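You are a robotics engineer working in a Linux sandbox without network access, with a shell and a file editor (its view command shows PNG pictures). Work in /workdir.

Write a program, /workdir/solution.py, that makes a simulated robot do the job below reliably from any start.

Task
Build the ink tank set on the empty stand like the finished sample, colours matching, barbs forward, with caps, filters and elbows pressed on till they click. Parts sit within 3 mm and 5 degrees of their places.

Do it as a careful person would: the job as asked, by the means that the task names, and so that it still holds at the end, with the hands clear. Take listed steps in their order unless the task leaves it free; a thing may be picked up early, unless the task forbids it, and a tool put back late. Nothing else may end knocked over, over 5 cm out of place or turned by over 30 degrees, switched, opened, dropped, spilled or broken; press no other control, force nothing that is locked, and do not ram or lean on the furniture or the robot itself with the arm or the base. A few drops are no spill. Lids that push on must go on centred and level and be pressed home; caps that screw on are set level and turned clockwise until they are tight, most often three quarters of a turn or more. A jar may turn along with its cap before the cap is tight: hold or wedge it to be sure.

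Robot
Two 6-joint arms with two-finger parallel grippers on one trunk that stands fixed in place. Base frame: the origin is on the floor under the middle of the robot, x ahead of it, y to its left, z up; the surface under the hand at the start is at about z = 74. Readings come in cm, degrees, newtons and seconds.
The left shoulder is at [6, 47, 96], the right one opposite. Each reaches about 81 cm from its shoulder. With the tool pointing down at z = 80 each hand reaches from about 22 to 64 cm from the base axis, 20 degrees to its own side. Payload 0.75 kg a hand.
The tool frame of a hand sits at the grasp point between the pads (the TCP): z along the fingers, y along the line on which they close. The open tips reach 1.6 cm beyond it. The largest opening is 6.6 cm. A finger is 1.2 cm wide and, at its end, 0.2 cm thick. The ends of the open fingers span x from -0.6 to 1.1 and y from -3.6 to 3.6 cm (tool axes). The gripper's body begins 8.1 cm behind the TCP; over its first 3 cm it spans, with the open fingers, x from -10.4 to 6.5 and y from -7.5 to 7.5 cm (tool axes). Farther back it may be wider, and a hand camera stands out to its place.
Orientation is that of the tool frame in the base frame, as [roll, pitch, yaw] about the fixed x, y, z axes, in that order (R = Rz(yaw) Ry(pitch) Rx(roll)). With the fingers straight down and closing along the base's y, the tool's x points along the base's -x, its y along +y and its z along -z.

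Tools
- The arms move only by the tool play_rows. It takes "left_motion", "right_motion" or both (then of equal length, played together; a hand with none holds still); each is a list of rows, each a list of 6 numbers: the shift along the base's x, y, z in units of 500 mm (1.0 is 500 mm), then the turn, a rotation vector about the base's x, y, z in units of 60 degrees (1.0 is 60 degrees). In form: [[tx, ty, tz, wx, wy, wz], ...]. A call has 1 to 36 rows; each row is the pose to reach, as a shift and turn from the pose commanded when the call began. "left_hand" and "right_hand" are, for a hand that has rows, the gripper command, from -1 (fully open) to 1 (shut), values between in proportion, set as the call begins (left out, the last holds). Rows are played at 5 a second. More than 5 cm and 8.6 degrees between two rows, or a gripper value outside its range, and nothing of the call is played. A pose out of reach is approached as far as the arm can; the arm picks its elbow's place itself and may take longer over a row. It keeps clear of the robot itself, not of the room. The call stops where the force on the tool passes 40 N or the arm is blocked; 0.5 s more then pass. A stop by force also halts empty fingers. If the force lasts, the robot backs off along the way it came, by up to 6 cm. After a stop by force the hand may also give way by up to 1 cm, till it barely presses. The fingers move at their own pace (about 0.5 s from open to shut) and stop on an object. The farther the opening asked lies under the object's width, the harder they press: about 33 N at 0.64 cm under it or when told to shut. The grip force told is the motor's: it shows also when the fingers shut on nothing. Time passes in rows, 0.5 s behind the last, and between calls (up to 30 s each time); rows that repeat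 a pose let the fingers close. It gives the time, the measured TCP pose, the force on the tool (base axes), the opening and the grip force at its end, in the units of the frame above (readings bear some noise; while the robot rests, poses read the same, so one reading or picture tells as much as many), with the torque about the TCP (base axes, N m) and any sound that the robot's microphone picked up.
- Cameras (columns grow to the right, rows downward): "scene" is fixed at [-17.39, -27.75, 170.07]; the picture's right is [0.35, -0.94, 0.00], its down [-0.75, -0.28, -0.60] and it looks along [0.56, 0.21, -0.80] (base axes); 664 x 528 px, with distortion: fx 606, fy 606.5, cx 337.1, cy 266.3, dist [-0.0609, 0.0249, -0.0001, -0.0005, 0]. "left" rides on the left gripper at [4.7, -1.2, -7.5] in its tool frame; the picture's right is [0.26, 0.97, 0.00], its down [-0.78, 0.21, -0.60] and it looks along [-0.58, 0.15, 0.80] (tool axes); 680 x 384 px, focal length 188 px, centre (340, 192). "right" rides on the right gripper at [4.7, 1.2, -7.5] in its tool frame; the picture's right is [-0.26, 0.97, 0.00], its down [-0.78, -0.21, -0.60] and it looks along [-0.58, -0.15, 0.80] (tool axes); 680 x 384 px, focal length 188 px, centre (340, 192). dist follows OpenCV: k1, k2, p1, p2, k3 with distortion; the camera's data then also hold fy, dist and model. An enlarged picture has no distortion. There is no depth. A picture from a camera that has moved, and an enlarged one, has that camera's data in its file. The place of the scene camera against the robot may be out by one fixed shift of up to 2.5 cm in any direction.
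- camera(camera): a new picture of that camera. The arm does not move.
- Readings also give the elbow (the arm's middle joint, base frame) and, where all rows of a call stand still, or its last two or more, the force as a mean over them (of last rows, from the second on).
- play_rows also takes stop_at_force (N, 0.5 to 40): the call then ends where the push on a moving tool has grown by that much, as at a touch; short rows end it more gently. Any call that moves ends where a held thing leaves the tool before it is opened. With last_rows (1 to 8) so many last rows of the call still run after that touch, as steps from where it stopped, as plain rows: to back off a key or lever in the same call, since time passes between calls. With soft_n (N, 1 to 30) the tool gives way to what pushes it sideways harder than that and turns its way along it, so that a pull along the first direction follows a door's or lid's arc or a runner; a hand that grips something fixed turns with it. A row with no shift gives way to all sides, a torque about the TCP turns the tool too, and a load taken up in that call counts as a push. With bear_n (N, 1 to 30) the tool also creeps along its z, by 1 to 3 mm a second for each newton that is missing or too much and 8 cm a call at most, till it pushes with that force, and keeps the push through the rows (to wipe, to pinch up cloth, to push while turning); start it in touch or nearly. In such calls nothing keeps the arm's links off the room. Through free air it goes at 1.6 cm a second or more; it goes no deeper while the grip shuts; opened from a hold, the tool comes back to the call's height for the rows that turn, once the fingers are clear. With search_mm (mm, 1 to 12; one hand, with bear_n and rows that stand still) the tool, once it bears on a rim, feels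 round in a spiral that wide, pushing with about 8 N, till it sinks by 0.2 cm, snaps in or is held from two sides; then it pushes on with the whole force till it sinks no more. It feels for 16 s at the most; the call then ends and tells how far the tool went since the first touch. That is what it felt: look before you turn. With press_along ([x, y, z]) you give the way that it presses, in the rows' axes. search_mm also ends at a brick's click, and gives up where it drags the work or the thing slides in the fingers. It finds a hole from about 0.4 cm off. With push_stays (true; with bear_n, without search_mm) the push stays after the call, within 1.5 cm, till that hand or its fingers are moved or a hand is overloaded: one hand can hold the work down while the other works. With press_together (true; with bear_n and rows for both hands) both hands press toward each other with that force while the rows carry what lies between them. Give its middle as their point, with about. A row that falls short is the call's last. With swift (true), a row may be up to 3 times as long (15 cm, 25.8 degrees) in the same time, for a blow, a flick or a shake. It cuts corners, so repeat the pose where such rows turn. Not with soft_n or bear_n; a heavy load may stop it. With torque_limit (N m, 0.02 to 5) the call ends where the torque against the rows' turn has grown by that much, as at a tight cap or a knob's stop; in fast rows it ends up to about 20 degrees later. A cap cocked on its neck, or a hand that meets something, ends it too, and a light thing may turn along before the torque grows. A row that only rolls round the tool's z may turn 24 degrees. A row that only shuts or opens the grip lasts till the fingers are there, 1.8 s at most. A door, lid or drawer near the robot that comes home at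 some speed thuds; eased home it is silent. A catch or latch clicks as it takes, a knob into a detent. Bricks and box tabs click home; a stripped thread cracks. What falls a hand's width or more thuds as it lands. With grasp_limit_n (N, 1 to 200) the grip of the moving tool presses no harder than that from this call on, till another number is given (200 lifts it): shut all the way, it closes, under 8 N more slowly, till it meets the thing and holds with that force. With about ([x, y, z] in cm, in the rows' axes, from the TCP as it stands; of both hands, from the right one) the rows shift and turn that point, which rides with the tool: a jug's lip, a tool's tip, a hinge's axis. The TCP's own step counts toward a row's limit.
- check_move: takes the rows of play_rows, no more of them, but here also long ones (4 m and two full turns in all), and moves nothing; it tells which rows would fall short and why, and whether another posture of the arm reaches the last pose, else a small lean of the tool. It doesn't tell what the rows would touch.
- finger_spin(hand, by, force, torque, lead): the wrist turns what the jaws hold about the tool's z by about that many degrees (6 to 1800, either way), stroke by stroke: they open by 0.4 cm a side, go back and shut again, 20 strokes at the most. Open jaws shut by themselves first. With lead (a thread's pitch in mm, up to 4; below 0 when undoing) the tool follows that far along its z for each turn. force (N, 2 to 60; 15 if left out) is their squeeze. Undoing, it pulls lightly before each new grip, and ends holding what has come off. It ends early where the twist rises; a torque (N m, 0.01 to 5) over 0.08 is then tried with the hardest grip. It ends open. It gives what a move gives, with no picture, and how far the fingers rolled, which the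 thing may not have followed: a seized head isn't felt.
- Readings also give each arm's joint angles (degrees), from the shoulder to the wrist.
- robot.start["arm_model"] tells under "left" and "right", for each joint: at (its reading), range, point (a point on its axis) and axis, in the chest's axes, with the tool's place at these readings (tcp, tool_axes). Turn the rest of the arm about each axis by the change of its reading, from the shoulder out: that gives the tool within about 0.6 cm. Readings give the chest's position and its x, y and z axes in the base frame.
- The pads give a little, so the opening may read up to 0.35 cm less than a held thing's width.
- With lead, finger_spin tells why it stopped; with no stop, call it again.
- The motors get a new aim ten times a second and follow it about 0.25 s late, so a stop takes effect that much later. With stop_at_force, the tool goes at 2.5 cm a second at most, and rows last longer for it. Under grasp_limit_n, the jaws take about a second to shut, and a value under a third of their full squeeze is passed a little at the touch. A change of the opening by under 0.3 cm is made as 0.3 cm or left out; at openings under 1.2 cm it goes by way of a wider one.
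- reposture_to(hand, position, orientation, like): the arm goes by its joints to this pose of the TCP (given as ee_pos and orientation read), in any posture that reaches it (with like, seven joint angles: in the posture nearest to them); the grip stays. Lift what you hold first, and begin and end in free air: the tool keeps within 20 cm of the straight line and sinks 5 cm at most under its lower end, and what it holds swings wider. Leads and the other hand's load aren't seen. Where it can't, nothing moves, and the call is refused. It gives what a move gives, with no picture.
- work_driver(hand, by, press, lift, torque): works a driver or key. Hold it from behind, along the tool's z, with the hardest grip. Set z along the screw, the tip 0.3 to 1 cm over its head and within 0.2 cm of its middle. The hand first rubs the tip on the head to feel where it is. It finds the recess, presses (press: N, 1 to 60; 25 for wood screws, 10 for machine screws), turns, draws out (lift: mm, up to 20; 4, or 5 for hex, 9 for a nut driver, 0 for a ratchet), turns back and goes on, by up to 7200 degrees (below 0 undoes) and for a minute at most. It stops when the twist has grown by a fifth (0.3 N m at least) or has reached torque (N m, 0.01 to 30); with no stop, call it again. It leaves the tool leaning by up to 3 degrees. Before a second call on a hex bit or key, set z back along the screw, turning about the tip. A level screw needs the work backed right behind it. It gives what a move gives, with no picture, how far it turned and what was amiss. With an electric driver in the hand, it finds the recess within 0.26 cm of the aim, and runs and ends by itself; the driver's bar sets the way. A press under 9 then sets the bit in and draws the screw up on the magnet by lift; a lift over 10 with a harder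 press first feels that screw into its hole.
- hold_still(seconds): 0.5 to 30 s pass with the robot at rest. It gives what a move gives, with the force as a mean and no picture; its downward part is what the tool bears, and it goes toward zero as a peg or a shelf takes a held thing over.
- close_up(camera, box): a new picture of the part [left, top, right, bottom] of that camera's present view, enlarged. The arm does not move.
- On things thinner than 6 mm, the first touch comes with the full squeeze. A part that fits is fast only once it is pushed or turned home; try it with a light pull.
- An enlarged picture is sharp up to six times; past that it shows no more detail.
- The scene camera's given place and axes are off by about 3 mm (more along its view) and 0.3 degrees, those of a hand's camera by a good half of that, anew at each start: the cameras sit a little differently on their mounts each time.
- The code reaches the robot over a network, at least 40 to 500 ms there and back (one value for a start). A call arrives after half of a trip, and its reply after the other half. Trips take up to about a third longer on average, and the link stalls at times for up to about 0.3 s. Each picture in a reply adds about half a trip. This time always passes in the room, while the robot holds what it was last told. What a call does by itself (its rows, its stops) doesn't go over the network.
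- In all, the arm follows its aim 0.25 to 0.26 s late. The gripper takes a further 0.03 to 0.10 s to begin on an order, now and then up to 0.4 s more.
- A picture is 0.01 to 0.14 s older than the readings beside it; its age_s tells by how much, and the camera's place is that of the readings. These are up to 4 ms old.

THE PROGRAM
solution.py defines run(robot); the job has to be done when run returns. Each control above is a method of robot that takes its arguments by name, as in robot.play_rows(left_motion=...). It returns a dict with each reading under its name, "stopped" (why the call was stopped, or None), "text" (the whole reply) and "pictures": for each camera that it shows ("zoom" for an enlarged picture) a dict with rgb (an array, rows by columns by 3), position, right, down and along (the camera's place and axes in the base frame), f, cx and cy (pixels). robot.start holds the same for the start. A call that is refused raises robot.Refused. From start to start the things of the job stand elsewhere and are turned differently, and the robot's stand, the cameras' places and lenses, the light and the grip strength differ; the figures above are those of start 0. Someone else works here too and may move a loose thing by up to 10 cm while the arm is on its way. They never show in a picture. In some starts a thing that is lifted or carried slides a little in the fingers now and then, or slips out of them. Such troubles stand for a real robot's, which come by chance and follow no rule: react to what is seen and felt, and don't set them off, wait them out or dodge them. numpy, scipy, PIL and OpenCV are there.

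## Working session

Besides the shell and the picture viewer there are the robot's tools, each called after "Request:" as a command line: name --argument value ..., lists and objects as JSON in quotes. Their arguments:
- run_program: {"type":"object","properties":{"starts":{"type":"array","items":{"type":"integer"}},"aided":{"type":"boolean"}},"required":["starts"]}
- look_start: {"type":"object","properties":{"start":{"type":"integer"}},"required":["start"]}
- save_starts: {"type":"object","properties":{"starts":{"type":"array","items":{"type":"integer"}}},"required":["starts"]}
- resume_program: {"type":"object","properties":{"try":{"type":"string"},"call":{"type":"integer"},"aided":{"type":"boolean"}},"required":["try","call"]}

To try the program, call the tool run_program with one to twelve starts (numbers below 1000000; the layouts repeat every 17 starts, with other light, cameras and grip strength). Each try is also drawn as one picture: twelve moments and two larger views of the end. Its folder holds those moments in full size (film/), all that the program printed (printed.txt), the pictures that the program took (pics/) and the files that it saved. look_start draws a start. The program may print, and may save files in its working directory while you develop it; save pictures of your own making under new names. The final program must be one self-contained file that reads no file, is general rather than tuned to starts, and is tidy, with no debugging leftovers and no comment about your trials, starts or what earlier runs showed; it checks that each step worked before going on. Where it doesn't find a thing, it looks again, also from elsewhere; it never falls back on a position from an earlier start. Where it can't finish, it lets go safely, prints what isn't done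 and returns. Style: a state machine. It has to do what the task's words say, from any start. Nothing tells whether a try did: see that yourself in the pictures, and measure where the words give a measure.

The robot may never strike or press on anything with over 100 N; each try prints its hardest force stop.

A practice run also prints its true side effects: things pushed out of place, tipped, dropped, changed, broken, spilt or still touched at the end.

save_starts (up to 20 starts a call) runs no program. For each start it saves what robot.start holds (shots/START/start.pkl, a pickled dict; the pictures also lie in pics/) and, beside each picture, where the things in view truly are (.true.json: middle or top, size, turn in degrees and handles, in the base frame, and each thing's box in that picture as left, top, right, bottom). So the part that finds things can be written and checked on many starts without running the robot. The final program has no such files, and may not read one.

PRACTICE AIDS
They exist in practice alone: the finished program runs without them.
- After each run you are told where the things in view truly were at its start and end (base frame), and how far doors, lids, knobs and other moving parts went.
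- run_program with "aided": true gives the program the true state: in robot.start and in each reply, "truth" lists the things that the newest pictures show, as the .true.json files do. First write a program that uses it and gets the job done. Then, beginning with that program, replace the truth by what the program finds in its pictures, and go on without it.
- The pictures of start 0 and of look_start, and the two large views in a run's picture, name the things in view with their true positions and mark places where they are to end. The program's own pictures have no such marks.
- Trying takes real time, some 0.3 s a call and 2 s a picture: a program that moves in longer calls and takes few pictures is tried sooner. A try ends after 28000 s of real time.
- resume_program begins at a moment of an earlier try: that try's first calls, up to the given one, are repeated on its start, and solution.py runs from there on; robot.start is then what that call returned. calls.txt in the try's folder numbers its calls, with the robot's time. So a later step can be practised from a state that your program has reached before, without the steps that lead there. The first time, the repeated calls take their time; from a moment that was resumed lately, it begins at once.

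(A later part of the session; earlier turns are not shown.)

```bash
cd /workdir && cat src/e_view.py src/g_cal.py src/h_bench.py
```

```text
# ----------------------------------------------------------------------------
# Pictures, and fitting a shape's edges to them. Poses are in the camera frame.
# ----------------------------------------------------------------------------

BINS = 8


class View:
    """A picture with its lens. axes turns the picture's own frame into the camera's."""

    def __init__(self, rgb, f, centre, axes=np.eye(3)):
        self.rgb = np.asarray(rgb, np.float32)
        self.f, self.centre, self.axes = f, np.array(centre, float), axes
        self.size = np.array(self.rgb.shape[1::-1])
        self._maps = None

    def pixels(self, points):
        local = points @ self.axes
        return local[..., :2] / np.maximum(local[..., 2:], 1e-3) * self.f + self.centre

    def rays(self, pixels):
        flat = (np.asarray(pixels, float) - self.centre) / self.f
        return unit(np.concatenate([flat, np.ones_like(flat[..., :1])], -1)) @ self.axes.T

    def contains(self, pixels, border=2):
        return ((pixels > border) & (pixels < self.size - 1 - border)).all(-1)

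    def colours(self, pixels):
        grid = np.asarray(pixels, np.float32).reshape(len(pixels), -1, 2)
        values = cv2.remap(self.rgb, grid, None, cv2.INTER_LINEAR, borderMode=cv2.BORDER_REPLICATE)
        return values.reshape(*np.shape(pixels)[:-1], 3)

    def aimed(self, point, per_cm, half):
        """A square picture that looks straight at point and shows half cm around it."""
        f, size = per_cm * norm(point), int(2 * half * per_cm) | 1
        along = unit(point)
        right = unit(np.cross(EY, along))
        out = View(np.zeros((size, size, 3)), f, (size // 2, size // 2), np.c_[right, np.cross(along, right), along])
        source = self.pixels(out.rays(np.stack(np.meshgrid(np.arange(size), np.arange(size)), -1)))
        shrink = self.f / f / max(along @ self.axes[:, 2], 0.3)
        smooth = cv2.GaussianBlur(self.rgb, (0, 0), 0.42 * shrink) if shrink > 1.3 else self.rgb
        out.rgb = View(smooth, self.f, self.centre).colours(source)
        return out

    def edge_maps(self):
        """For each of BINS directions, how clearly (0 to 1) an edge runs that way near each pixel."""
        if self._maps is None:
            smooth = cv2.GaussianBlur(self.rgb, (0, 0), 0.7)
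            gx, gy = cv2.Sobel(smooth, -1, 1, 0) / 8, cv2.Sobel(smooth, -1, 0, 1) / 8
            xx, yy, xy = (gx * gx).mean(2), (gy * gy).mean(2), (gx * gy).mean(2)
            strength = np.sqrt(xx + yy)
            crest = strength - cv2.morphologyEx(strength, cv2.MORPH_OPEN, np.ones((7, 7)))
            clear = crest ** 2 / (crest ** 2 + (1.0 + 0.012 * smooth.mean(2)) ** 2)
            clear *= np.minimum(strength / (cv2.dilate(strength, None) + 1e-6) + 0.15, 1) ** 3
            angle = 0.5 * np.arctan2(2 * xy, xx - yy)
            maps = [clear * np.cos(angle - np.float32(k * np.pi / BINS)) ** 8 for k in range(BINS)]
            self._maps = [cv2.GaussianBlur(cv2.dilate(m, None), (0, 0), 0.7) for m in maps]
        return self._maps


def edges_in_sight(shape, T, screens=()):
    """Edge points and directions of a shape at T that no screen (shape, pose, margin) hides."""
    points, directions, shows = shape.outline(inv(T)[:3, 3])
    points, directions = apply(T, points[shows]), directions[shows] @ T[:3, :3].T
    keep = unscreened(points, screens) & (points[:, 2] > 0.5)
    return points[keep], directions[keep]


def unscreened(points, screens):
    keep = np.ones(len(points), bool)
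    for shape, T, margin in screens:
        middle, back = apply(T, shape.middle), inv(T)
        near = keep & (norm(np.cross(unit(points), middle), axis=1) < shape.radius + 2 * margin)
        if near.any():
            keep[near] = ~shape.hides(apply(back, points[near]), back[:3, 3], margin)
    return keep


def across(view, points, directions):
    """Pixels of edge points, unit normals of the edges there, and pixels per cm along them."""
    pixels = view.pixels(points)
    run = (view.pixels(points + 0.01 * directions) - pixels) / 0.01
    return pixels, unit(run[:, ::-1] * (1, -1)), norm(run, axis=1)


def slide(view, shape, T, reach, screens=()):
    """Slide the shape's outline up to reach pixels over an aimed view: best score and pose."""
    points, directions = edges_in_sight(shape, T, screens)
    stride = 1 + len(points) // 260
    pixels, normals, _ = across(view, points[::stride], directions[::stride])
    keep = view.contains(pixels, reach + 1)
    if keep.sum() < 20:
        return 0.0, T
    maps = view.edge_maps()
    bins = np.round(np.arctan2(normals[:, 1], normals[:, 0]) / np.pi * BINS).astype(int) % BINS
    total = np.zeros((2 * reach + 1, 2 * reach + 1), np.float32)
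    for (u, v), k in zip(np.round(pixels[keep]).astype(int), bins[keep]):
        total += maps[k][v - reach:v + reach + 1, u - reach:u + reach + 1]
    _, best, _, place = cv2.minMaxLoc(total)
    swing = np.cross(view.rays(view.centre), view.rays(view.centre + place - reach))
    return best / len(pixels), nudged(pose(), np.r_[0, 0, 0, swing]) @ T


def edge_candidates(view, pixels, normals, reach, most=4):
    """Along each normal: offsets in pixels of the strongest edges, and their clearness (0 to 1)."""
    steps = np.arange(-reach - 3, reach + 4)
    line = pixels[:, None] + steps[:, None] * normals[:, None]
    side = (normals[:, ::-1] * (1, -1))[:, None]
    profile = sum(view.colours(line + k * side) for k in (-2, -1, 0, 1, 2)) / 5
    slope = (2 * (profile[:, 3:-1] - profile[:, 1:-3]) + 0.5 * (profile[:, 4:] - profile[:, :-4])) / 6
    strength = np.sqrt((slope ** 2).mean(2))
    before, here, after = strength[:, :-2], strength[:, 1:-1], strength[:, 2:]
    peak = (here > before) & (here >= after) & view.contains(line[:, 3:-3])
    offset = steps[3:-3] + 0.5 * (after - before) / np.maximum(2 * here - before - after, 1e-6) * peak
    crest = (strength - cv2.morphologyEx(strength, cv2.MORPH_OPEN, np.ones((1, 9))))[:, 1:-1] * peak
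    clear = crest ** 2 / (crest ** 2 + (0.8 + 0.01 * profile[:, 3:-3].mean(2)) ** 2)
    best = np.argsort(-crest, axis=1)[:, :most]
    return tuple(np.take_along_axis(a, best, 1) for a in (offset, clear, crest))


def pixel_rates(view, points, normals, origin):
    """How far each edge point moves along its normal for a step of the shape's pose."""
    local = points @ view.axes
    lean = (normals * local[:, :2]).sum(1) / local[:, 2]
    rate = (np.c_[normals, -lean] * view.f / local[:, 2:]) @ view.axes.T
    return np.c_[rate, np.cross(points - origin, rate)]


class Fit:
    """Pose T of a shape whose edges best match the views, given a prior pose and covariance.

    score is the share of the edge points in sight that found an edge, count their number,
    and information what the pictures alone tell about a step of T.
    """

    def __init__(self, views, shape, start, prior, covariance, screens=(), slack=0.15):
        self.T, self.score, self.count, self.information = start, 0.0, 0, np.zeros((6, 6))
        self.surprise, firmness = 0.0, inv(covariance)
        for share in (1.0, 0.5, 0.2, 0.0):
            points, directions = edges_in_sight(shape, self.T, screens)
            found = [self._match(view, points, directions, share * slack) for view in views]
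            found = [f for f in found if f]
            if not found:
                self.score = 0.0
                return
            rates, offsets, clear, crest, spread = (np.concatenate(a) for a in zip(*found))
            appeal = clear * np.sqrt(crest / (crest.max(1, keepdims=True) + 1e-6))
            pull, step = step_between(self.T, prior), np.zeros(6)
            for narrowing in (1.0, 1.0, 0.8, 0.65, 0.5, 0.5):
                sigma = np.maximum(spread * narrowing, 0.7)[:, None]
                miss = offsets - (rates @ step)[:, None]
                vote = appeal * np.exp(-0.5 * (miss / sigma) ** 2)
                vote *= 0.15 / sigma ** 2 / (vote.sum(1, keepdims=True) + 0.25)
                self.information = rates.T @ (rates * vote.sum(1, keepdims=True))
                weight = firmness * (0.7 / sigma.mean())
                step = np.linalg.solve(self.information + weight, rates.T @ (vote * offsets).sum(1) + weight @ pull)
            self.T = nudged(self.T, step)
            self.count = len(rates)
            self.score = (np.sqrt(clear) * np.exp(-0.5 * (miss / 1.3) ** 2)).max(1).mean()
        away = step_between(prior, self.T)
        self.surprise = np.sqrt(away @ firmness @ away)

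    def _match(self, view, points, directions, slack):
        pixels, normals, run = across(view, points, directions)
        per_cm = view.f / (points @ view.axes[:, 2])
        keep = view.contains(pixels, 4) & (run > 0.25 * per_cm)
        if keep.sum() < 12:
            return None
        spread = np.maximum(slack * per_cm[keep], 1.2)
        reach = int(min(2.2 * np.median(spread), 40)) + 3
        return (pixel_rates(view, points[keep], normals[keep], self.T[:3, 3]),
                *edge_candidates(view, pixels[keep], normals[keep], reach), spread)


def match(view, shape, guesses, covariance, screens, reach, tries=3, focus=None):
    """The best fit that lies within about reach cm, across the line of sight, of one of the guesses.

    focus is a point of the shape and a radius, where the view shows only that much of it.
    """
    middle, radius = focus or (shape.middle, shape.radius)
    per_cm = np.clip(40 / radius, 7 if reach > 1 else 14, 20)
    aimed = view.aimed(apply(guesses[0], middle), per_cm, 1.25 * radius + reach + 0.3)
    slid = [(*slide(aimed, shape, T, int(reach * per_cm), screens), T) for T in guesses]
    slid.sort(key=lambda entry: -entry[0])
    fits = [Fit([view], shape, start, T, covariance, screens, 1.6 / per_cm) for _, start, T in slid[:tries]]
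    return max(fits, key=lambda fit: fit.score)


# ----------------------------------------------------------------------------
# Calibration: every sight of the stand tells how the arms differ from their
# readings, and where the stand is.
# ----------------------------------------------------------------------------

class Calibration:
    def __init__(self, arms, stand):
        self.arms, self.sights = arms, []
        self.x = np.r_[NO_ERRORS, NO_ERRORS, stand[:2, 3], yaw_of(stand)]

    def stand(self):
        return standing(*self.x[-3:-1], TABLE, self.x[-1])

    def add(self, arm, view, fit):
        covariance = inv(fit.information + inv(doubt(1, 3))) + doubt(0.04, 0.1)
        self.sights.append((self.arms.index(arm), view.q, arm.base, arm.mount, fit.T,
                            np.linalg.cholesky(inv(covariance)).T))
        firmness = np.diag(np.r_[np.ones(len(self.x) - 3), 0, 0, 0])
        for tolerance in (100, 30, 6, 6):
            misses = self._misses(self.x + 1e-4 * np.eye(len(self.x) + 1, len(self.x), -1))
            weight = 1 / np.hypot(1, norm(misses[0], axis=1, keepdims=True) / tolerance)
            J = ((misses[1:] - misses[0]) * weight).reshape(len(self.x), -1) / 1e-4
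            self.x = self.x - np.linalg.solve(J @ J.T + firmness, J @ (misses[0] * weight).ravel() + firmness @ self.x)
        for each, errors in zip(self.arms, np.split(self.x[:-3], 2)):
            each.errors = errors

    def _misses(self, xs):
        side, q, base, mount, seen, root = (np.array(a) for a in zip(*self.sights))
        errors = xs[:, :-3].reshape(len(xs), 2, -1)[:, side]
        x, y, yaw = xs[:, -3:].T[..., None]
        expected = inv(base @ chain(q, errors) @ mount) @ standing(x, y, TABLE, yaw)
        return (root @ step_between(expected, seen)[..., None])[..., 0]


# ----------------------------------------------------------------------------
# The bench: what is where, what is in the way, and how the hands get about.
# ----------------------------------------------------------------------------

DETOURS = ((0, 0), (3.2, 0), (5.5, 0), (12.5, 0), (12.5, 12), (17, 0), (17, 12), (20, 25))  # height, tuck
CONVINCING = 0.1  # a score that look-alikes of a part do not reach


class Part:
    """A part. T is its pose on the table, in the tool of its holder, or (in a slot) on the stand."""

    def __init__(self, kind, colour, T, score=1.0):
        self.kind, self.sort, self.shape, self.T, self.score = kind, (colour, kind), kind.shape, T, score
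        self.holder = self.slot = None
        self.refusals = 0  # how often no way to grip it was found


class Bench:
    def __init__(self, robot):
        self.arms = [Arm(robot, side) for side in ("left", "right")]
        self.parts, self.slots = [], []
        self.stand = self.room = None  # the stand's pose now, and at the beginning
        self.unexplored = [TANK_ZONE]
        self.shunned = []  # tool poses at which something went wrong

    def pose_of(self, part):
        if part.holder:
            return part.holder.tool() @ part.T
        return part.T if part.slot is None else self.stand @ part.T

    def filled(self):
        return tuple(part.slot for part in self.parts if part.slot)

    def built(self):
        """The stand and the parts that are in place."""
        return [STAND] + [part for part in self.parts if part.slot]

    def loose(self, sort):
        return [part for part in self.parts if part.sort == sort and not part.slot]

    def shortfall(self, sort):
        """How many more parts of that colour and kind there should be."""
        return max(sum(slot.sort == sort for slot in self.slots), 1) - sum(part.sort == sort for part in self.parts)

    def missing(self):
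        return any(self.shortfall(slot.sort) for slot in self.slots)

    def note(self, part):
        """Add a part that has been seen. If that makes one too many, forget the least certain, and doubt the next."""
        self.parts.append(part)
        if self.shortfall(part.sort) < 0:
            rivals = sorted(self.loose(part.sort), key=lambda other: other.score)
            self.parts.remove(rivals[0])
            for other in rivals[1:2]:
                other.score -= max(rivals[0].score - CONVINCING, 0)

    def load_of(self, arm):
        return next((part for part in self.parts if part.holder is arm), None)

    def things(self, but=None):
        """Shape and pose of everything that a hand must keep off."""
        if self.stand is None:
            return []
        return ([(part.shape, self.pose_of(part)) for part in self.parts if part is not but and not part.holder]
                + [(STAND, self.stand)] + [(shape, self.room) for shape in FIXTURES + self.unexplored])

    def floor(self, spot):
        """The height of what is under a spot: the table, the peg board or a level of the set."""
        x, y, z = apply(inv(self.stand), spot)
        if STAND.low[0] < x < STAND.high[0] and abs(y) < STAND.high[1]:
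            levels = [kind.seat[1] for kind in ((TANK, PLATE, CAP) if x > -STAND.high[0] else (ELBOW,))]
            return TABLE + max(level * (level < z) for level in levels)
        boards = [apply(inv(T), spot)[:2] for shape, T in self.things() if shape is BOARD.shape]
        return TABLE + BOARD_TOP * any((abs(place) < BOARD.shape.high[:2]).all() for place in boards)

    def cloud(self, but=None):
        return np.vstack([np.zeros((0, 3))] + [apply(T, shape.surface) for shape, T in self.things(but)])

    def route(self, arm, goal):
        """A joint path to the tool pose goal that goes up, across and down, as low as is safe."""
        cloud, load, start = self.cloud(), self.load_of(arm), arm.tool()
        ends = np.array([FINGERTIP]) if load is None else apply(load.T, load.shape.vertices)

        def room(path):
            if not np.isfinite(path).all():
                return [-np.inf]
            return [min(room_for(T, arm.gap, cloud), apply(T, ends)[:, 2].min() - TABLE,
                        load.shape.nearest(apply(inv(T @ load.T), cloud)) if load else np.inf) for T in arm.tool(path)]

        def column(T, height):
            heights = np.linspace(0, max(TABLE + height - apply(T, ends)[:, 2].min(), 0), 9)
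            return max((arm.raised(T, heights, draw) for draw in (0, 2)), key=lambda path: min(0.8, *room(path[1:])))

        near = spans(np.array([arm.q, arm.joints(goal)]), 6, 30)[0] < 1
        routes = []
        for height, tuck in DETOURS[0 if near else 1 if load else 3:]:
            up, down = column(start, height), column(goal, height)[::-1]
            across = np.linspace(up[-1], down[0], 21) + np.outer(np.sin(np.linspace(0, np.pi, 21)), TUCK) * tuck
            gaps = room(across)
            routes.append((min(gaps), np.vstack([up, across, down])))
            if min(gaps) > np.clip(min(gaps[0], gaps[-1]) - 0.2, 0.1 if near else 0.8, 2.2):
                return routes[-1][1]
        return max(routes, key=lambda route: route[0])[1]

    def park(self, but=None):
        for arm in self.arms:
            if arm is not but and abs(arm.q - RESTING).max() > 8:
                arm.follow(self.route(arm, arm.tool(RESTING)))

    def go(self, arm, goal, gap=None):
        """Take the tool to the pose goal, with the other arm out of its way."""
        self.park(but=arm)
        arm.follow(self.route(arm, goal), **({} if gap is None else arm.opening(gap)))

    def viewpoints(self, arm, target, distances, leans):
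        """Free tool poses from which the hand's camera looks at target, the easiest first."""
        yaw, lean, distance = grid(np.arange(-120, 121, 20), leans, distances)
        tools = gripping(target, yaw, lean) @ pose(position=FINGERTIP - arm.mount[:3, 3] - np.outer(distance, SIGHT))
        cost, cloud = strain(arm.joints(tools)), self.cloud()
        return [tools[k] for k in np.argsort(cost) if cost[k] < 1 and room_for(tools[k], WIDEST, cloud) > 2]

    def screens(self, arm, view, but=(), margin=0.1):
        """What may hide a thing in a view: shapes, their poses in the camera's frame, margins."""
        back = inv(arm.camera(view.q))
        screens = [(fingers(view.gap), inv(arm.mount), 0.12)]
        if STAND not in but:
            screens.append((STAND, back @ self.stand, 0.05))
        for part in self.parts:
            if part not in but and part.holder in (None, arm) and part.kind is not BOARD:
                T = inv(arm.mount) @ part.T if part.holder else back @ self.pose_of(part)
                screens.append((part.shape, T, margin))
        return screens


def room_for(tool, gap, cloud):
    """How far the hand keeps off the cloud, the table and the robot."""
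    return min(*clearances(tool, gap, cloud), min(lowest(tool, gap)) - TABLE, TRUNK.nearest(apply(tool, HAND.vertices)))
```

```bash
cd /workdir && cat src/i_sight.py src/j_find.py; cat mk.sh e13.py dev.py
```

```text
# ----------------------------------------------------------------------------
# Looking at things whose place is roughly known.
# ----------------------------------------------------------------------------

LOOKOUTS = ((38, 8, 98), (33, 15, 101), (42, 0, 100))
USUAL_PLACE = (53, 0)  # the middle of what the lookouts see of the table


def find_mount(arm):
    """Find how the camera sits on the hand, from the fingers' outline at two openings."""
    T = inv(arm.told_mount)
    covariance = carried(doubt(0.2, 0.2), pose(), T[:3, 3])
    for gap in (1.5, 5.0):
        arm.set_gap(gap)
        view = arm.picture(apply(arm.tool(), corners((-1, -gap / 2 - 1.2, -1.5), (1.5, gap / 2 + 1.2, 2))))
        fit = match(view, fingers(arm.gap), [T], covariance, (), 0.5)
        if fit.score < 0.55:
            return False
        T, covariance = fit.T, inv(inv(covariance) + 0.3 * fit.information)
    arm.mount = inv(T)
    return True


def variants(T, turns, depths=(0,)):
    """A pose in the camera's frame, turned about its z and moved by shares of its distance."""
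    return [pose(position=depth * T[:3, 3]) @ T @ turn("z", angle) for angle in turns for depth in depths]


def seek_stand(bench, arm, middle):
    """Look for the stand within some 12 cm of middle, from one place after another: view and fit, or None."""
    side, shape = np.sign(arm.base[1, 3]), set_shape(bench.filled())
    for place in LOOKOUTS:
        bench.go(arm, gripping(np.multiply(place, (1, side, 1)), -side * 15, 20), None if bench.load_of(arm) else WIDEST)
        view = arm.picture(apply(shift(*middle, TABLE), shape.box((12, 12, 0))))
        screens, fits = bench.screens(arm, view, bench.built()), []
        for x, y in zip(*grid((-8, 0, 8), (-8, 0, 8))):
            T = inv(arm.camera()) @ shift(middle[0] + x, middle[1] + y, TABLE)
            guesses = variants(T, np.arange(-32, 33, 4), (-0.05, 0, 0.05))
            fits.append(match(view, shape, guesses, doubt(4, 6), screens, 5.5, 2))
        fit = max(fits, key=lambda fit: fit.score * min(fit.count, 600))
        say("  seek", round(fit.score, 2), fit.count)  #D
        if fit.score > 0.68 and fit.count > 300:
            return view, fit
    return None


def stand_fit(bench, arm, reach):
    """A view of the stand, which is within reach cm of its known place, and its fit."""
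    view = arm.picture(apply(bench.stand, STAND.box(reach)))
    T = inv(arm.camera(view.q)) @ bench.stand
    guesses = variants(T, np.array([-1.2, 0, 1.2]) * reach, np.array([-0.012, 0, 0.012]) * reach)
    covariance = carried(doubt(0.4 * reach, 1.2 * reach), pose(), T[:3, 3])
    return view, match(view, STAND, guesses, covariance, bench.screens(arm, view, [STAND]), reach)


def levelled(T):
    return standing(*T[:2, 3], TABLE, yaw_of(T))


def see(bench, arm, view, shape, T, covariance, reach, but, turns=(0,), focus=None):
    """The pose of a shape that is expected at T, as this view shows it, or None if it is not there.

    covariance is in the axes of the room, about the shape's middle or the focus.
    """
    camera = arm.camera(view.q)
    expected = inv(camera) @ T
    middle = apply(T, focus[0] if focus else shape.middle)
    way = 0.6 * min(reach, 1) * unit(middle - camera[:3, 3])
    guesses = [inv(camera) @ shift(*middle + k * way) @ turn("z", angle) @ shift(*-middle) @ T
               for angle in turns for k in (0, -1, 1)]
    fit = match(view, shape, guesses, carried(covariance, inv(camera) @ shift(*middle), expected[:3, 3]),
                bench.screens(arm, view, but), reach, 2, focus)
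    show(view, shape, fit, bench.screens(arm, view, but), step_between(T @ shift(*apply(inv(T), middle)), camera @ fit.T @ shift(*apply(inv(T), middle))))  #D
    return camera @ fit.T if fit.score > 0.5 and fit.count > 25 else None


def see_loose(bench, arm, part, reach):
    """Look at a part on the table and correct its pose. False if it is not there."""
    view = arm.picture(apply(part.T, part.shape.box(reach)))
    spin = 0 if part.kind.is_round and tilt_of(part.T) % 180 < 10 else 6 * reach
    T = see(bench, arm, view, part.shape, part.T, doubt(0.4 * reach, (0.7, 0.7, spin + 0.1)), reach, [part],
            np.unique([0, -spin, spin]))
    if T is not None:
        part.T = T
    return T is not None


def see_held(bench, part):
    """Look at a part in the hand and correct its pose. False if it is not there."""
    arm = part.holder
    view = arm.picture(apply(bench.pose_of(part), part.shape.box(0.5)))
    expected, screens = inv(arm.mount) @ part.T, bench.screens(arm, view, [part])
    grip = inv(arm.mount) @ shift(*FINGERTIP - 2 * BITE * EZ)
    fit = match(view, part.shape, variants(expected, [0], (0, -0.025, 0.025)),
                carried(doubt(0.2, (1.5, 4, 1.5)), grip, expected[:3, 3]), screens, 0.5, 2)
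    if fit.score < 0.72:  # it may have slid or swung between the pads
        guesses = [guess for T in grip @ turn("y", np.arange(-42, 43, 6)) @ inv(grip) @ expected
                   for guess in variants(T, [0], (-0.04, 0, 0.04, 0.08))]
        wider = match(view, part.shape, [expected] + guesses, carried(doubt(0.5, 6), grip, expected[:3, 3]), screens, 1, 6)
        fit = wider if wider.score > fit.score + 0.05 else fit
    show(view, part.shape, fit, screens, step_between(part.T @ shift(*part.shape.middle), arm.mount @ fit.T @ shift(*part.shape.middle)), "held")  #D
    if fit.score < 0.55 or fit.count < 25:
        return False
    part.T = part.kind.spun_like(arm.mount @ fit.T, part.T)
    return True


def see_seat(bench, arm, slot):
    """The pose of a slot as the hand's camera sees it from close by, or None."""
    mouth = slot.T @ shift(z=slot.kind.entry)
    radius = 4.5 if slot.kind.clicks else 8.0
    view = arm.picture(apply(bench.stand @ mouth, corners((-3, -radius, -2), (3, radius, 2))))
    stand = see(bench, arm, view, set_shape(bench.filled()), bench.stand, doubt(0.3, (0.8, 0.8, 2)), 0.9, bench.built(),
                focus=(mouth[:3, 3], radius))
    if stand is None:
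        return None
    bench.stand, seat = levelled(stand), stand @ slot.T
    if slot.kind.post and slot not in bench.filled():
        view = arm.picture(apply(seat, slot.kind.post.box()))
        post = see(bench, arm, view, slot.kind.post, seat, doubt((0.08, 0.08, 0.02), 0.1), 0.15, bench.built())
        seat = seat if post is None else post
    return seat


# ----------------------------------------------------------------------------
# Finding parts whose place is not known.
# ----------------------------------------------------------------------------

BENCH_LOW, BENCH_HIGH = np.array([-25.7, -54.0]), np.array([8.0, 54.0])  # from the stand
CLOSE_LOOK = corners((-3, -3, -1), (3, 3, 1))
HUES = {"red": 348, "yellow": 46, "blue": 214}


def colour_of(view, shape, T):
    """The name of the colour that the view shows for a shape at T in the camera's frame."""
    white = np.percentile(view.aimed(apply(T, shape.middle), 3, 9).rgb, 80, axis=(0, 1))
    rgb = np.float32(view.colours(view.pixels(apply(T, shape.inside))) / (white + 1))
    chroma = np.ptp(rgb, axis=1)
    vivid = np.median(rgb[chroma >= np.percentile(chroma, 60)], axis=0)
    hue, saturation, value = cv2.cvtColor(vivid[None, None], cv2.COLOR_RGB2HSV)[0, 0]
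    if saturation * np.sqrt(value) > 0.3:
        return min(HUES, key=lambda name: abs(wrap(hue - HUES[name])))
    return "black" if np.median(rgb.max(1)) < 0.46 else "white"


def open_spots(bench, arm, view, spots):
    """Which of the spots lie on the bench, in plain sight and well inside the view."""
    back = inv(arm.camera(view.q))
    points, place = apply(back, spots), apply(inv(bench.room), spots)[:, :2]
    screens = [(shape, back @ T, 0.4) for shape, T in bench.things() if shape not in (BOARD.shape, TANK_ZONE)]
    return (((place > BENCH_LOW) & (place < BENCH_HIGH)).all(1) & (points[:, 2] > 1)
            & unscreened(points, screens + bench.screens(arm, view, [STAND] + bench.parts))
            & view.contains(view.pixels(points), view.f / points[:, 2:]))


def busy_spots(bench, arm, view):
    """Spots over the table round which edges run every way."""
    smooth = np.log(cv2.GaussianBlur(view.rgb, (0, 0), 1.0) + 20)
    gx, gy = cv2.Sobel(smooth, -1, 1, 0) / 8, cv2.Sobel(smooth, -1, 0, 1) / 8
    xx, yy, xy = (gx * gx).mean(2), (gy * gy).mean(2), (gx * gy).mean(2)
    camera = arm.camera(view.q)
    per_cm = view.f / (camera[2, 3] - TABLE)
    xx, yy, xy = [cv2.GaussianBlur(a / (xx + yy + 0.02 ** 2), (0, 0), 0.8 * per_cm) for a in (xx, yy, xy)]
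    busy = (xx + yy) / 2 - np.hypot((xx - yy) / 2, xy)
    rows, columns = np.nonzero((busy == cv2.dilate(busy, np.ones((9, 9)))) & (busy > np.median(busy) + 0.03))
    order = np.argsort(-busy[rows, columns])
    rays = view.rays(np.c_[columns, rows][order]) @ camera[:3, :3].T
    spots = camera[:3, 3] + rays * (TABLE + 1 - camera[2, 3]) / np.minimum(rays[:, 2:], -0.01)
    return spots[open_spots(bench, arm, view, spots)]


def best_fit(bench, arm, view, shape, lies, spot, reach):
    """Score and pose of the best fit of a shape that lies in one of those ways, within reach cm of spot."""
    camera, screens = arm.camera(view.q), bench.screens(arm, view, margin=0.3)
    middles = apply(lies, shape.middle)
    sight = spot - camera[:3, 3]
    middle = spot + sight * (bench.floor(spot) + middles[0, 2] - spot[2]) / sight[2]
    guesses = inv(camera) @ pose(position=middle - middles) @ lies
    level, askew = (carried(doubt((9, 9, 0.3), (tilt, tilt, 20)), pose(camera[:3, :3].T), np.zeros(3))
                    for tilt in (0.7, 12))
    fit = match(view, shape, guesses, level, screens, reach)
    if 0.45 < fit.score < 0.8 and reach < 3:
        leaning = Fit([view], shape, fit.T, fit.T, askew, screens, 0.12)
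        fit = leaning if leaning.score > fit.score + 0.12 else fit
    whole = len(edges_in_sight(shape, fit.T)[0])
    return fit.score * min(1, 1.6 * fit.count / (whole + 1)), camera @ fit.T


def identify(bench, arm, view, kinds, spot, reach):
    """The part of one of the kinds that best explains what the view shows near spot. Its score is 0 for a bare proof."""
    parts = []
    for kind in kinds:
        for lies in kind.lies:
            score, T = best_fit(bench, arm, view, kind.shape, lies, spot, reach)
            colour = "grey" if "grey" in kind.colours else colour_of(view, kind.swatch, inv(arm.camera(view.q)) @ T)
            if colour not in kind.colours:
                shaded = kind is FILTER and colour == "black"
                score, colour = score * (1 if shaded else 0.75), kind.colours[0]
            parts.append(Part(kind, colour, T, score * (1 if tilt_of(T) < 45 else 0.93) - kind.proof))
    identify.all = sorted(parts, key=lambda part: -part.score)  #D
    return max(parts, key=lambda part: part.score)


def examine(bench, arm, kinds, box, reach):
    """Take a close look at the box: the part of those kinds that it most likely holds."""
    view = arm.picture(box)
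    part = identify(bench, arm, view, kinds, box.mean(0), reach)
    told(bench, arm, view, part)  #D
    return part


def discover(bench, arm, kinds, box, reach):
    """Note the part in the box, if there is one. What would reach into the set is a look-alike."""
    part = examine(bench, arm, kinds, box, reach)
    if part.score > 0 and set_shape(bench.filled()).nearest(apply(inv(bench.stand) @ part.T, part.shape.inside)) > -0.3:
        bench.note(part)


def scan_set(bench):
    """Look for small parts that lie loose on the stand's ledge or on the plate."""
    arm = bench.arms[int(bench.stand[1, 3] < 0)]
    tools = bench.viewpoints(arm, apply(bench.stand, (-3, 0, 6)), (24, 28), (20, 30, 40))
    bench.go(arm, max(tools, key=lambda tool: tool[0, 2] - 2 * abs(tool[1, 2])), WIDEST)
    for (x, z), y in itertools.product((ELBOW.seat, (0, CAP.seat[1])), np.linspace(-6.4, 6.4, 5)):
        discover(bench, arm, SMALL, apply(bench.stand, (x, y, z + 1)) + CLOSE_LOOK, 2.4)


def scan(bench, y, slant):
    """Look over a strip of the bench, slant degrees off the vertical, and note the parts that are new."""
    arm, middle = bench.arms[int(y < 3)], apply(bench.room, (-9.5, y, 0))
    tools = np.array(bench.viewpoints(arm, middle, (26, 30, 34), (-20, -10, 0, 10, 20)))
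    cameras = tools @ arm.mount
    sight = middle - cameras[:, :3, 3]
    cost = (strain(arm.joints(tools)) + abs(arm.joints(tools) - arm.q).max(1) / 250 - norm(sight, axis=1) / 20
            + 3 * cameras[:, 1, 0] ** 2 + ((np.arccos(-unit(sight)[:, 2]) / DEG - slant) / 15) ** 2)
    bench.go(arm, tools[np.argmin(cost)], WIDEST)
    view = arm.picture(middle + corners((-17.5, -8.5, 0), (17.5, 8.5, 0)))
    spots, tried = busy_spots(bench, arm, view), []
    keep(view, "scan", arm, spots)  #D

    def fresh(spot, apart):
        return open_spots(bench, arm, view, spot[None])[0] and all(norm(spot - old) > apart for old in tried)

    for spot in spots:
        kinds = [kind for kind in LARGE if any(bench.shortfall((colour, kind)) for colour in kind.colours)]
        if kinds and fresh(spot, 4):
            tried.append(spot)
            rough = identify(bench, arm, view, kinds, spot, 6)
            if rough.score + rough.kind.proof > 0.43:
                discover(bench, arm, [rough.kind], apply(rough.T, rough.shape.box((3, 3, 1))), 5)
    tried.clear()
    for spot in spots[abs(spots[:, 1] - middle[1]) < 9]:
        if fresh(spot, 1.5):
            tried.append(spot)
            discover(bench, arm, SMALL, spot + CLOSE_LOOK, 2)


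#!/bin/sh
# mk.sh [exp.py] [rundir call [state]]  -> dev solution.py
cd /workdir; ./mklib.sh; cat lib.py spy.py dev.py $1 > solution.py
if [ -n "$2" ]; then echo "STATE='$(grep "^$3 $4" runs/$2/states.txt | head -1)'" >> solution.py; fi; python3 -c "import solution"
def stop_when(b,state): return SPY.t>3200 or sum(b.setbacks.values())>12

register()
STATE=None
def show(view,shape,fit,screens,step=np.zeros(6),tag=''):
    name=tag or next((k for k,v in named().items() if v is shape),'set' if shape.radius>5 else 'post')
    say(f'  see {name} {fit.score:.2f} n{fit.count} s{fit.surprise:.1f}',(step/[.1,.1,.1,DEG,DEG,DEG]).round(1))
    cv2.imwrite(f'd{SPY.n:04d}_{name}.jpg',draw(view,[(shape,fit.T)],screens,f'{SPY.n} {name} {fit.score:.2f}'),[1,88])
    SPY.fits.append((SPY.n,name,fit.T,view.f,view.centre,view.q,view.gap))
def snap(b,tag):
    v=b.arm.picture(apply(b.bench.pose_of(b.part),b.part.shape.box(1))); cv2.imwrite(f'd{SPY.n:04d}_{tag}.jpg',draw(v,[(b.part.shape,inv(b.arm.camera())@b.bench.pose_of(b.part))],(),f'{SPY.n} {tag}'),[1,88])
def told(bench,arm,view,p):
    c=apply(p.T,p.shape.middle)
    say('  id',(c-bench.room[:3,3]).round(1),*[f'{q.sort[0]} {q.kind.name} {q.score:.2f} t{tilt_of(q.T):.0f};' for q in identify.all[:2]])
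    cv2.imwrite(f'd{SPY.n:04d}_id.jpg',draw(view,[(p.shape,inv(arm.camera())@p.T)],(),f'{SPY.n} {p.sort[0]} {p.kind.name} {p.score:.2f}'),[1,88])
    SPY.fits.append((SPY.n,'id '+p.kind.name+f' {p.score:.2f}',inv(arm.camera())@p.T,view.f,view.centre,view.q,view.gap))
def keep(view,tag,arm,spots):
    im=draw(view,[],(),f'{SPY.n} {tag}')
    for u,v in view.pixels(apply(inv(arm.camera()),spots)).astype(int): cv2.circle(im,(int(u),int(v)),3,(255,0,255),1)
    cv2.imwrite(f'd{SPY.n:04d}_{tag}.jpg',im,[1,88])
def rel(b): return f'{(step_between(b.seat,b.bench.pose_of(b.part))/[.1,.1,.1,DEG,DEG,DEG]).round(1)} F{b.arm.force}'
def checkpoint(b,state):
    say(f'{state.__name__.upper()} {b.slot or ""} t={SPY.t:.0f} cpu={time.process_time():.0f}')
    for a in b.bench.arms: a.lens.rgb=None
    b.next=state.__name__; dump(b,'tmp.b64'); open('states.txt','a').write(f'{SPY.n} {state.__name__} {open("tmp.b64").read()}\n')
    if stop_when(b,state): raise KeyboardInterrupt
def stop_when(b,state): return False
def prepare(b): pass
def parts_from_truth(bench):
    K={k.name:k for k in KINDS}
    for _,_,r in SPY.log:
        for t in r.get('truth') or []:
            k,T=truth_pose(t)
            if t.get('tilt',0)<30 and not any(norm(p.T[:2,3]-T[:2,3])<1 for p in bench.parts): bench.parts.append(Part(K[k],t['name'].split()[0].replace('tank','black'),T))
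    say('parts',len(bench.parts))
def run(robot):
    global SPY
    SPY=Spy(robot); SPY.fits=[]; t0=time.time()
    try:
        if STATE: n,name,text=STATE.split(); SPY.n=int(n); b=undump(text,SPY); prepare(b); b.run(getattr(b,b.next))
        else: b=Builder(SPY); prepare(b); b.run()
    except KeyboardInterrupt: pass
    except Exception: say(traceback.format_exc()); print('CRASH')
    finally: SPY.save(); pickle.dump(SPY.fits,open('fits.pkl','wb')); say('END real',round(time.time()-t0),'cpu',round(time.process_time()))
PLATES=[[46.0, -17.0], [39.1, -0.5], [36.5, 18.7], [45.0, 2.6], [31.4, 16.6], [45.1, 5.6], [32.1, -4.8], [40.1, -8.5], [29.7, -14.2], [32.0, -10.7], [29.6, 3.9], [35.8, -3.8], [29.6, -7.3], [28.7, 4.4], [31.9, -9.0], [33.8, -17.5], [29.0, -7.1]]
def layout():
    c=[t['centre'][:2] for _,_,r in SPY.log for t in r.get('truth') or [] if 'plate' in t['name']]; return int(norm(np.subtract(PLATES,c[0]),axis=1).argmin()) if c else -1
```

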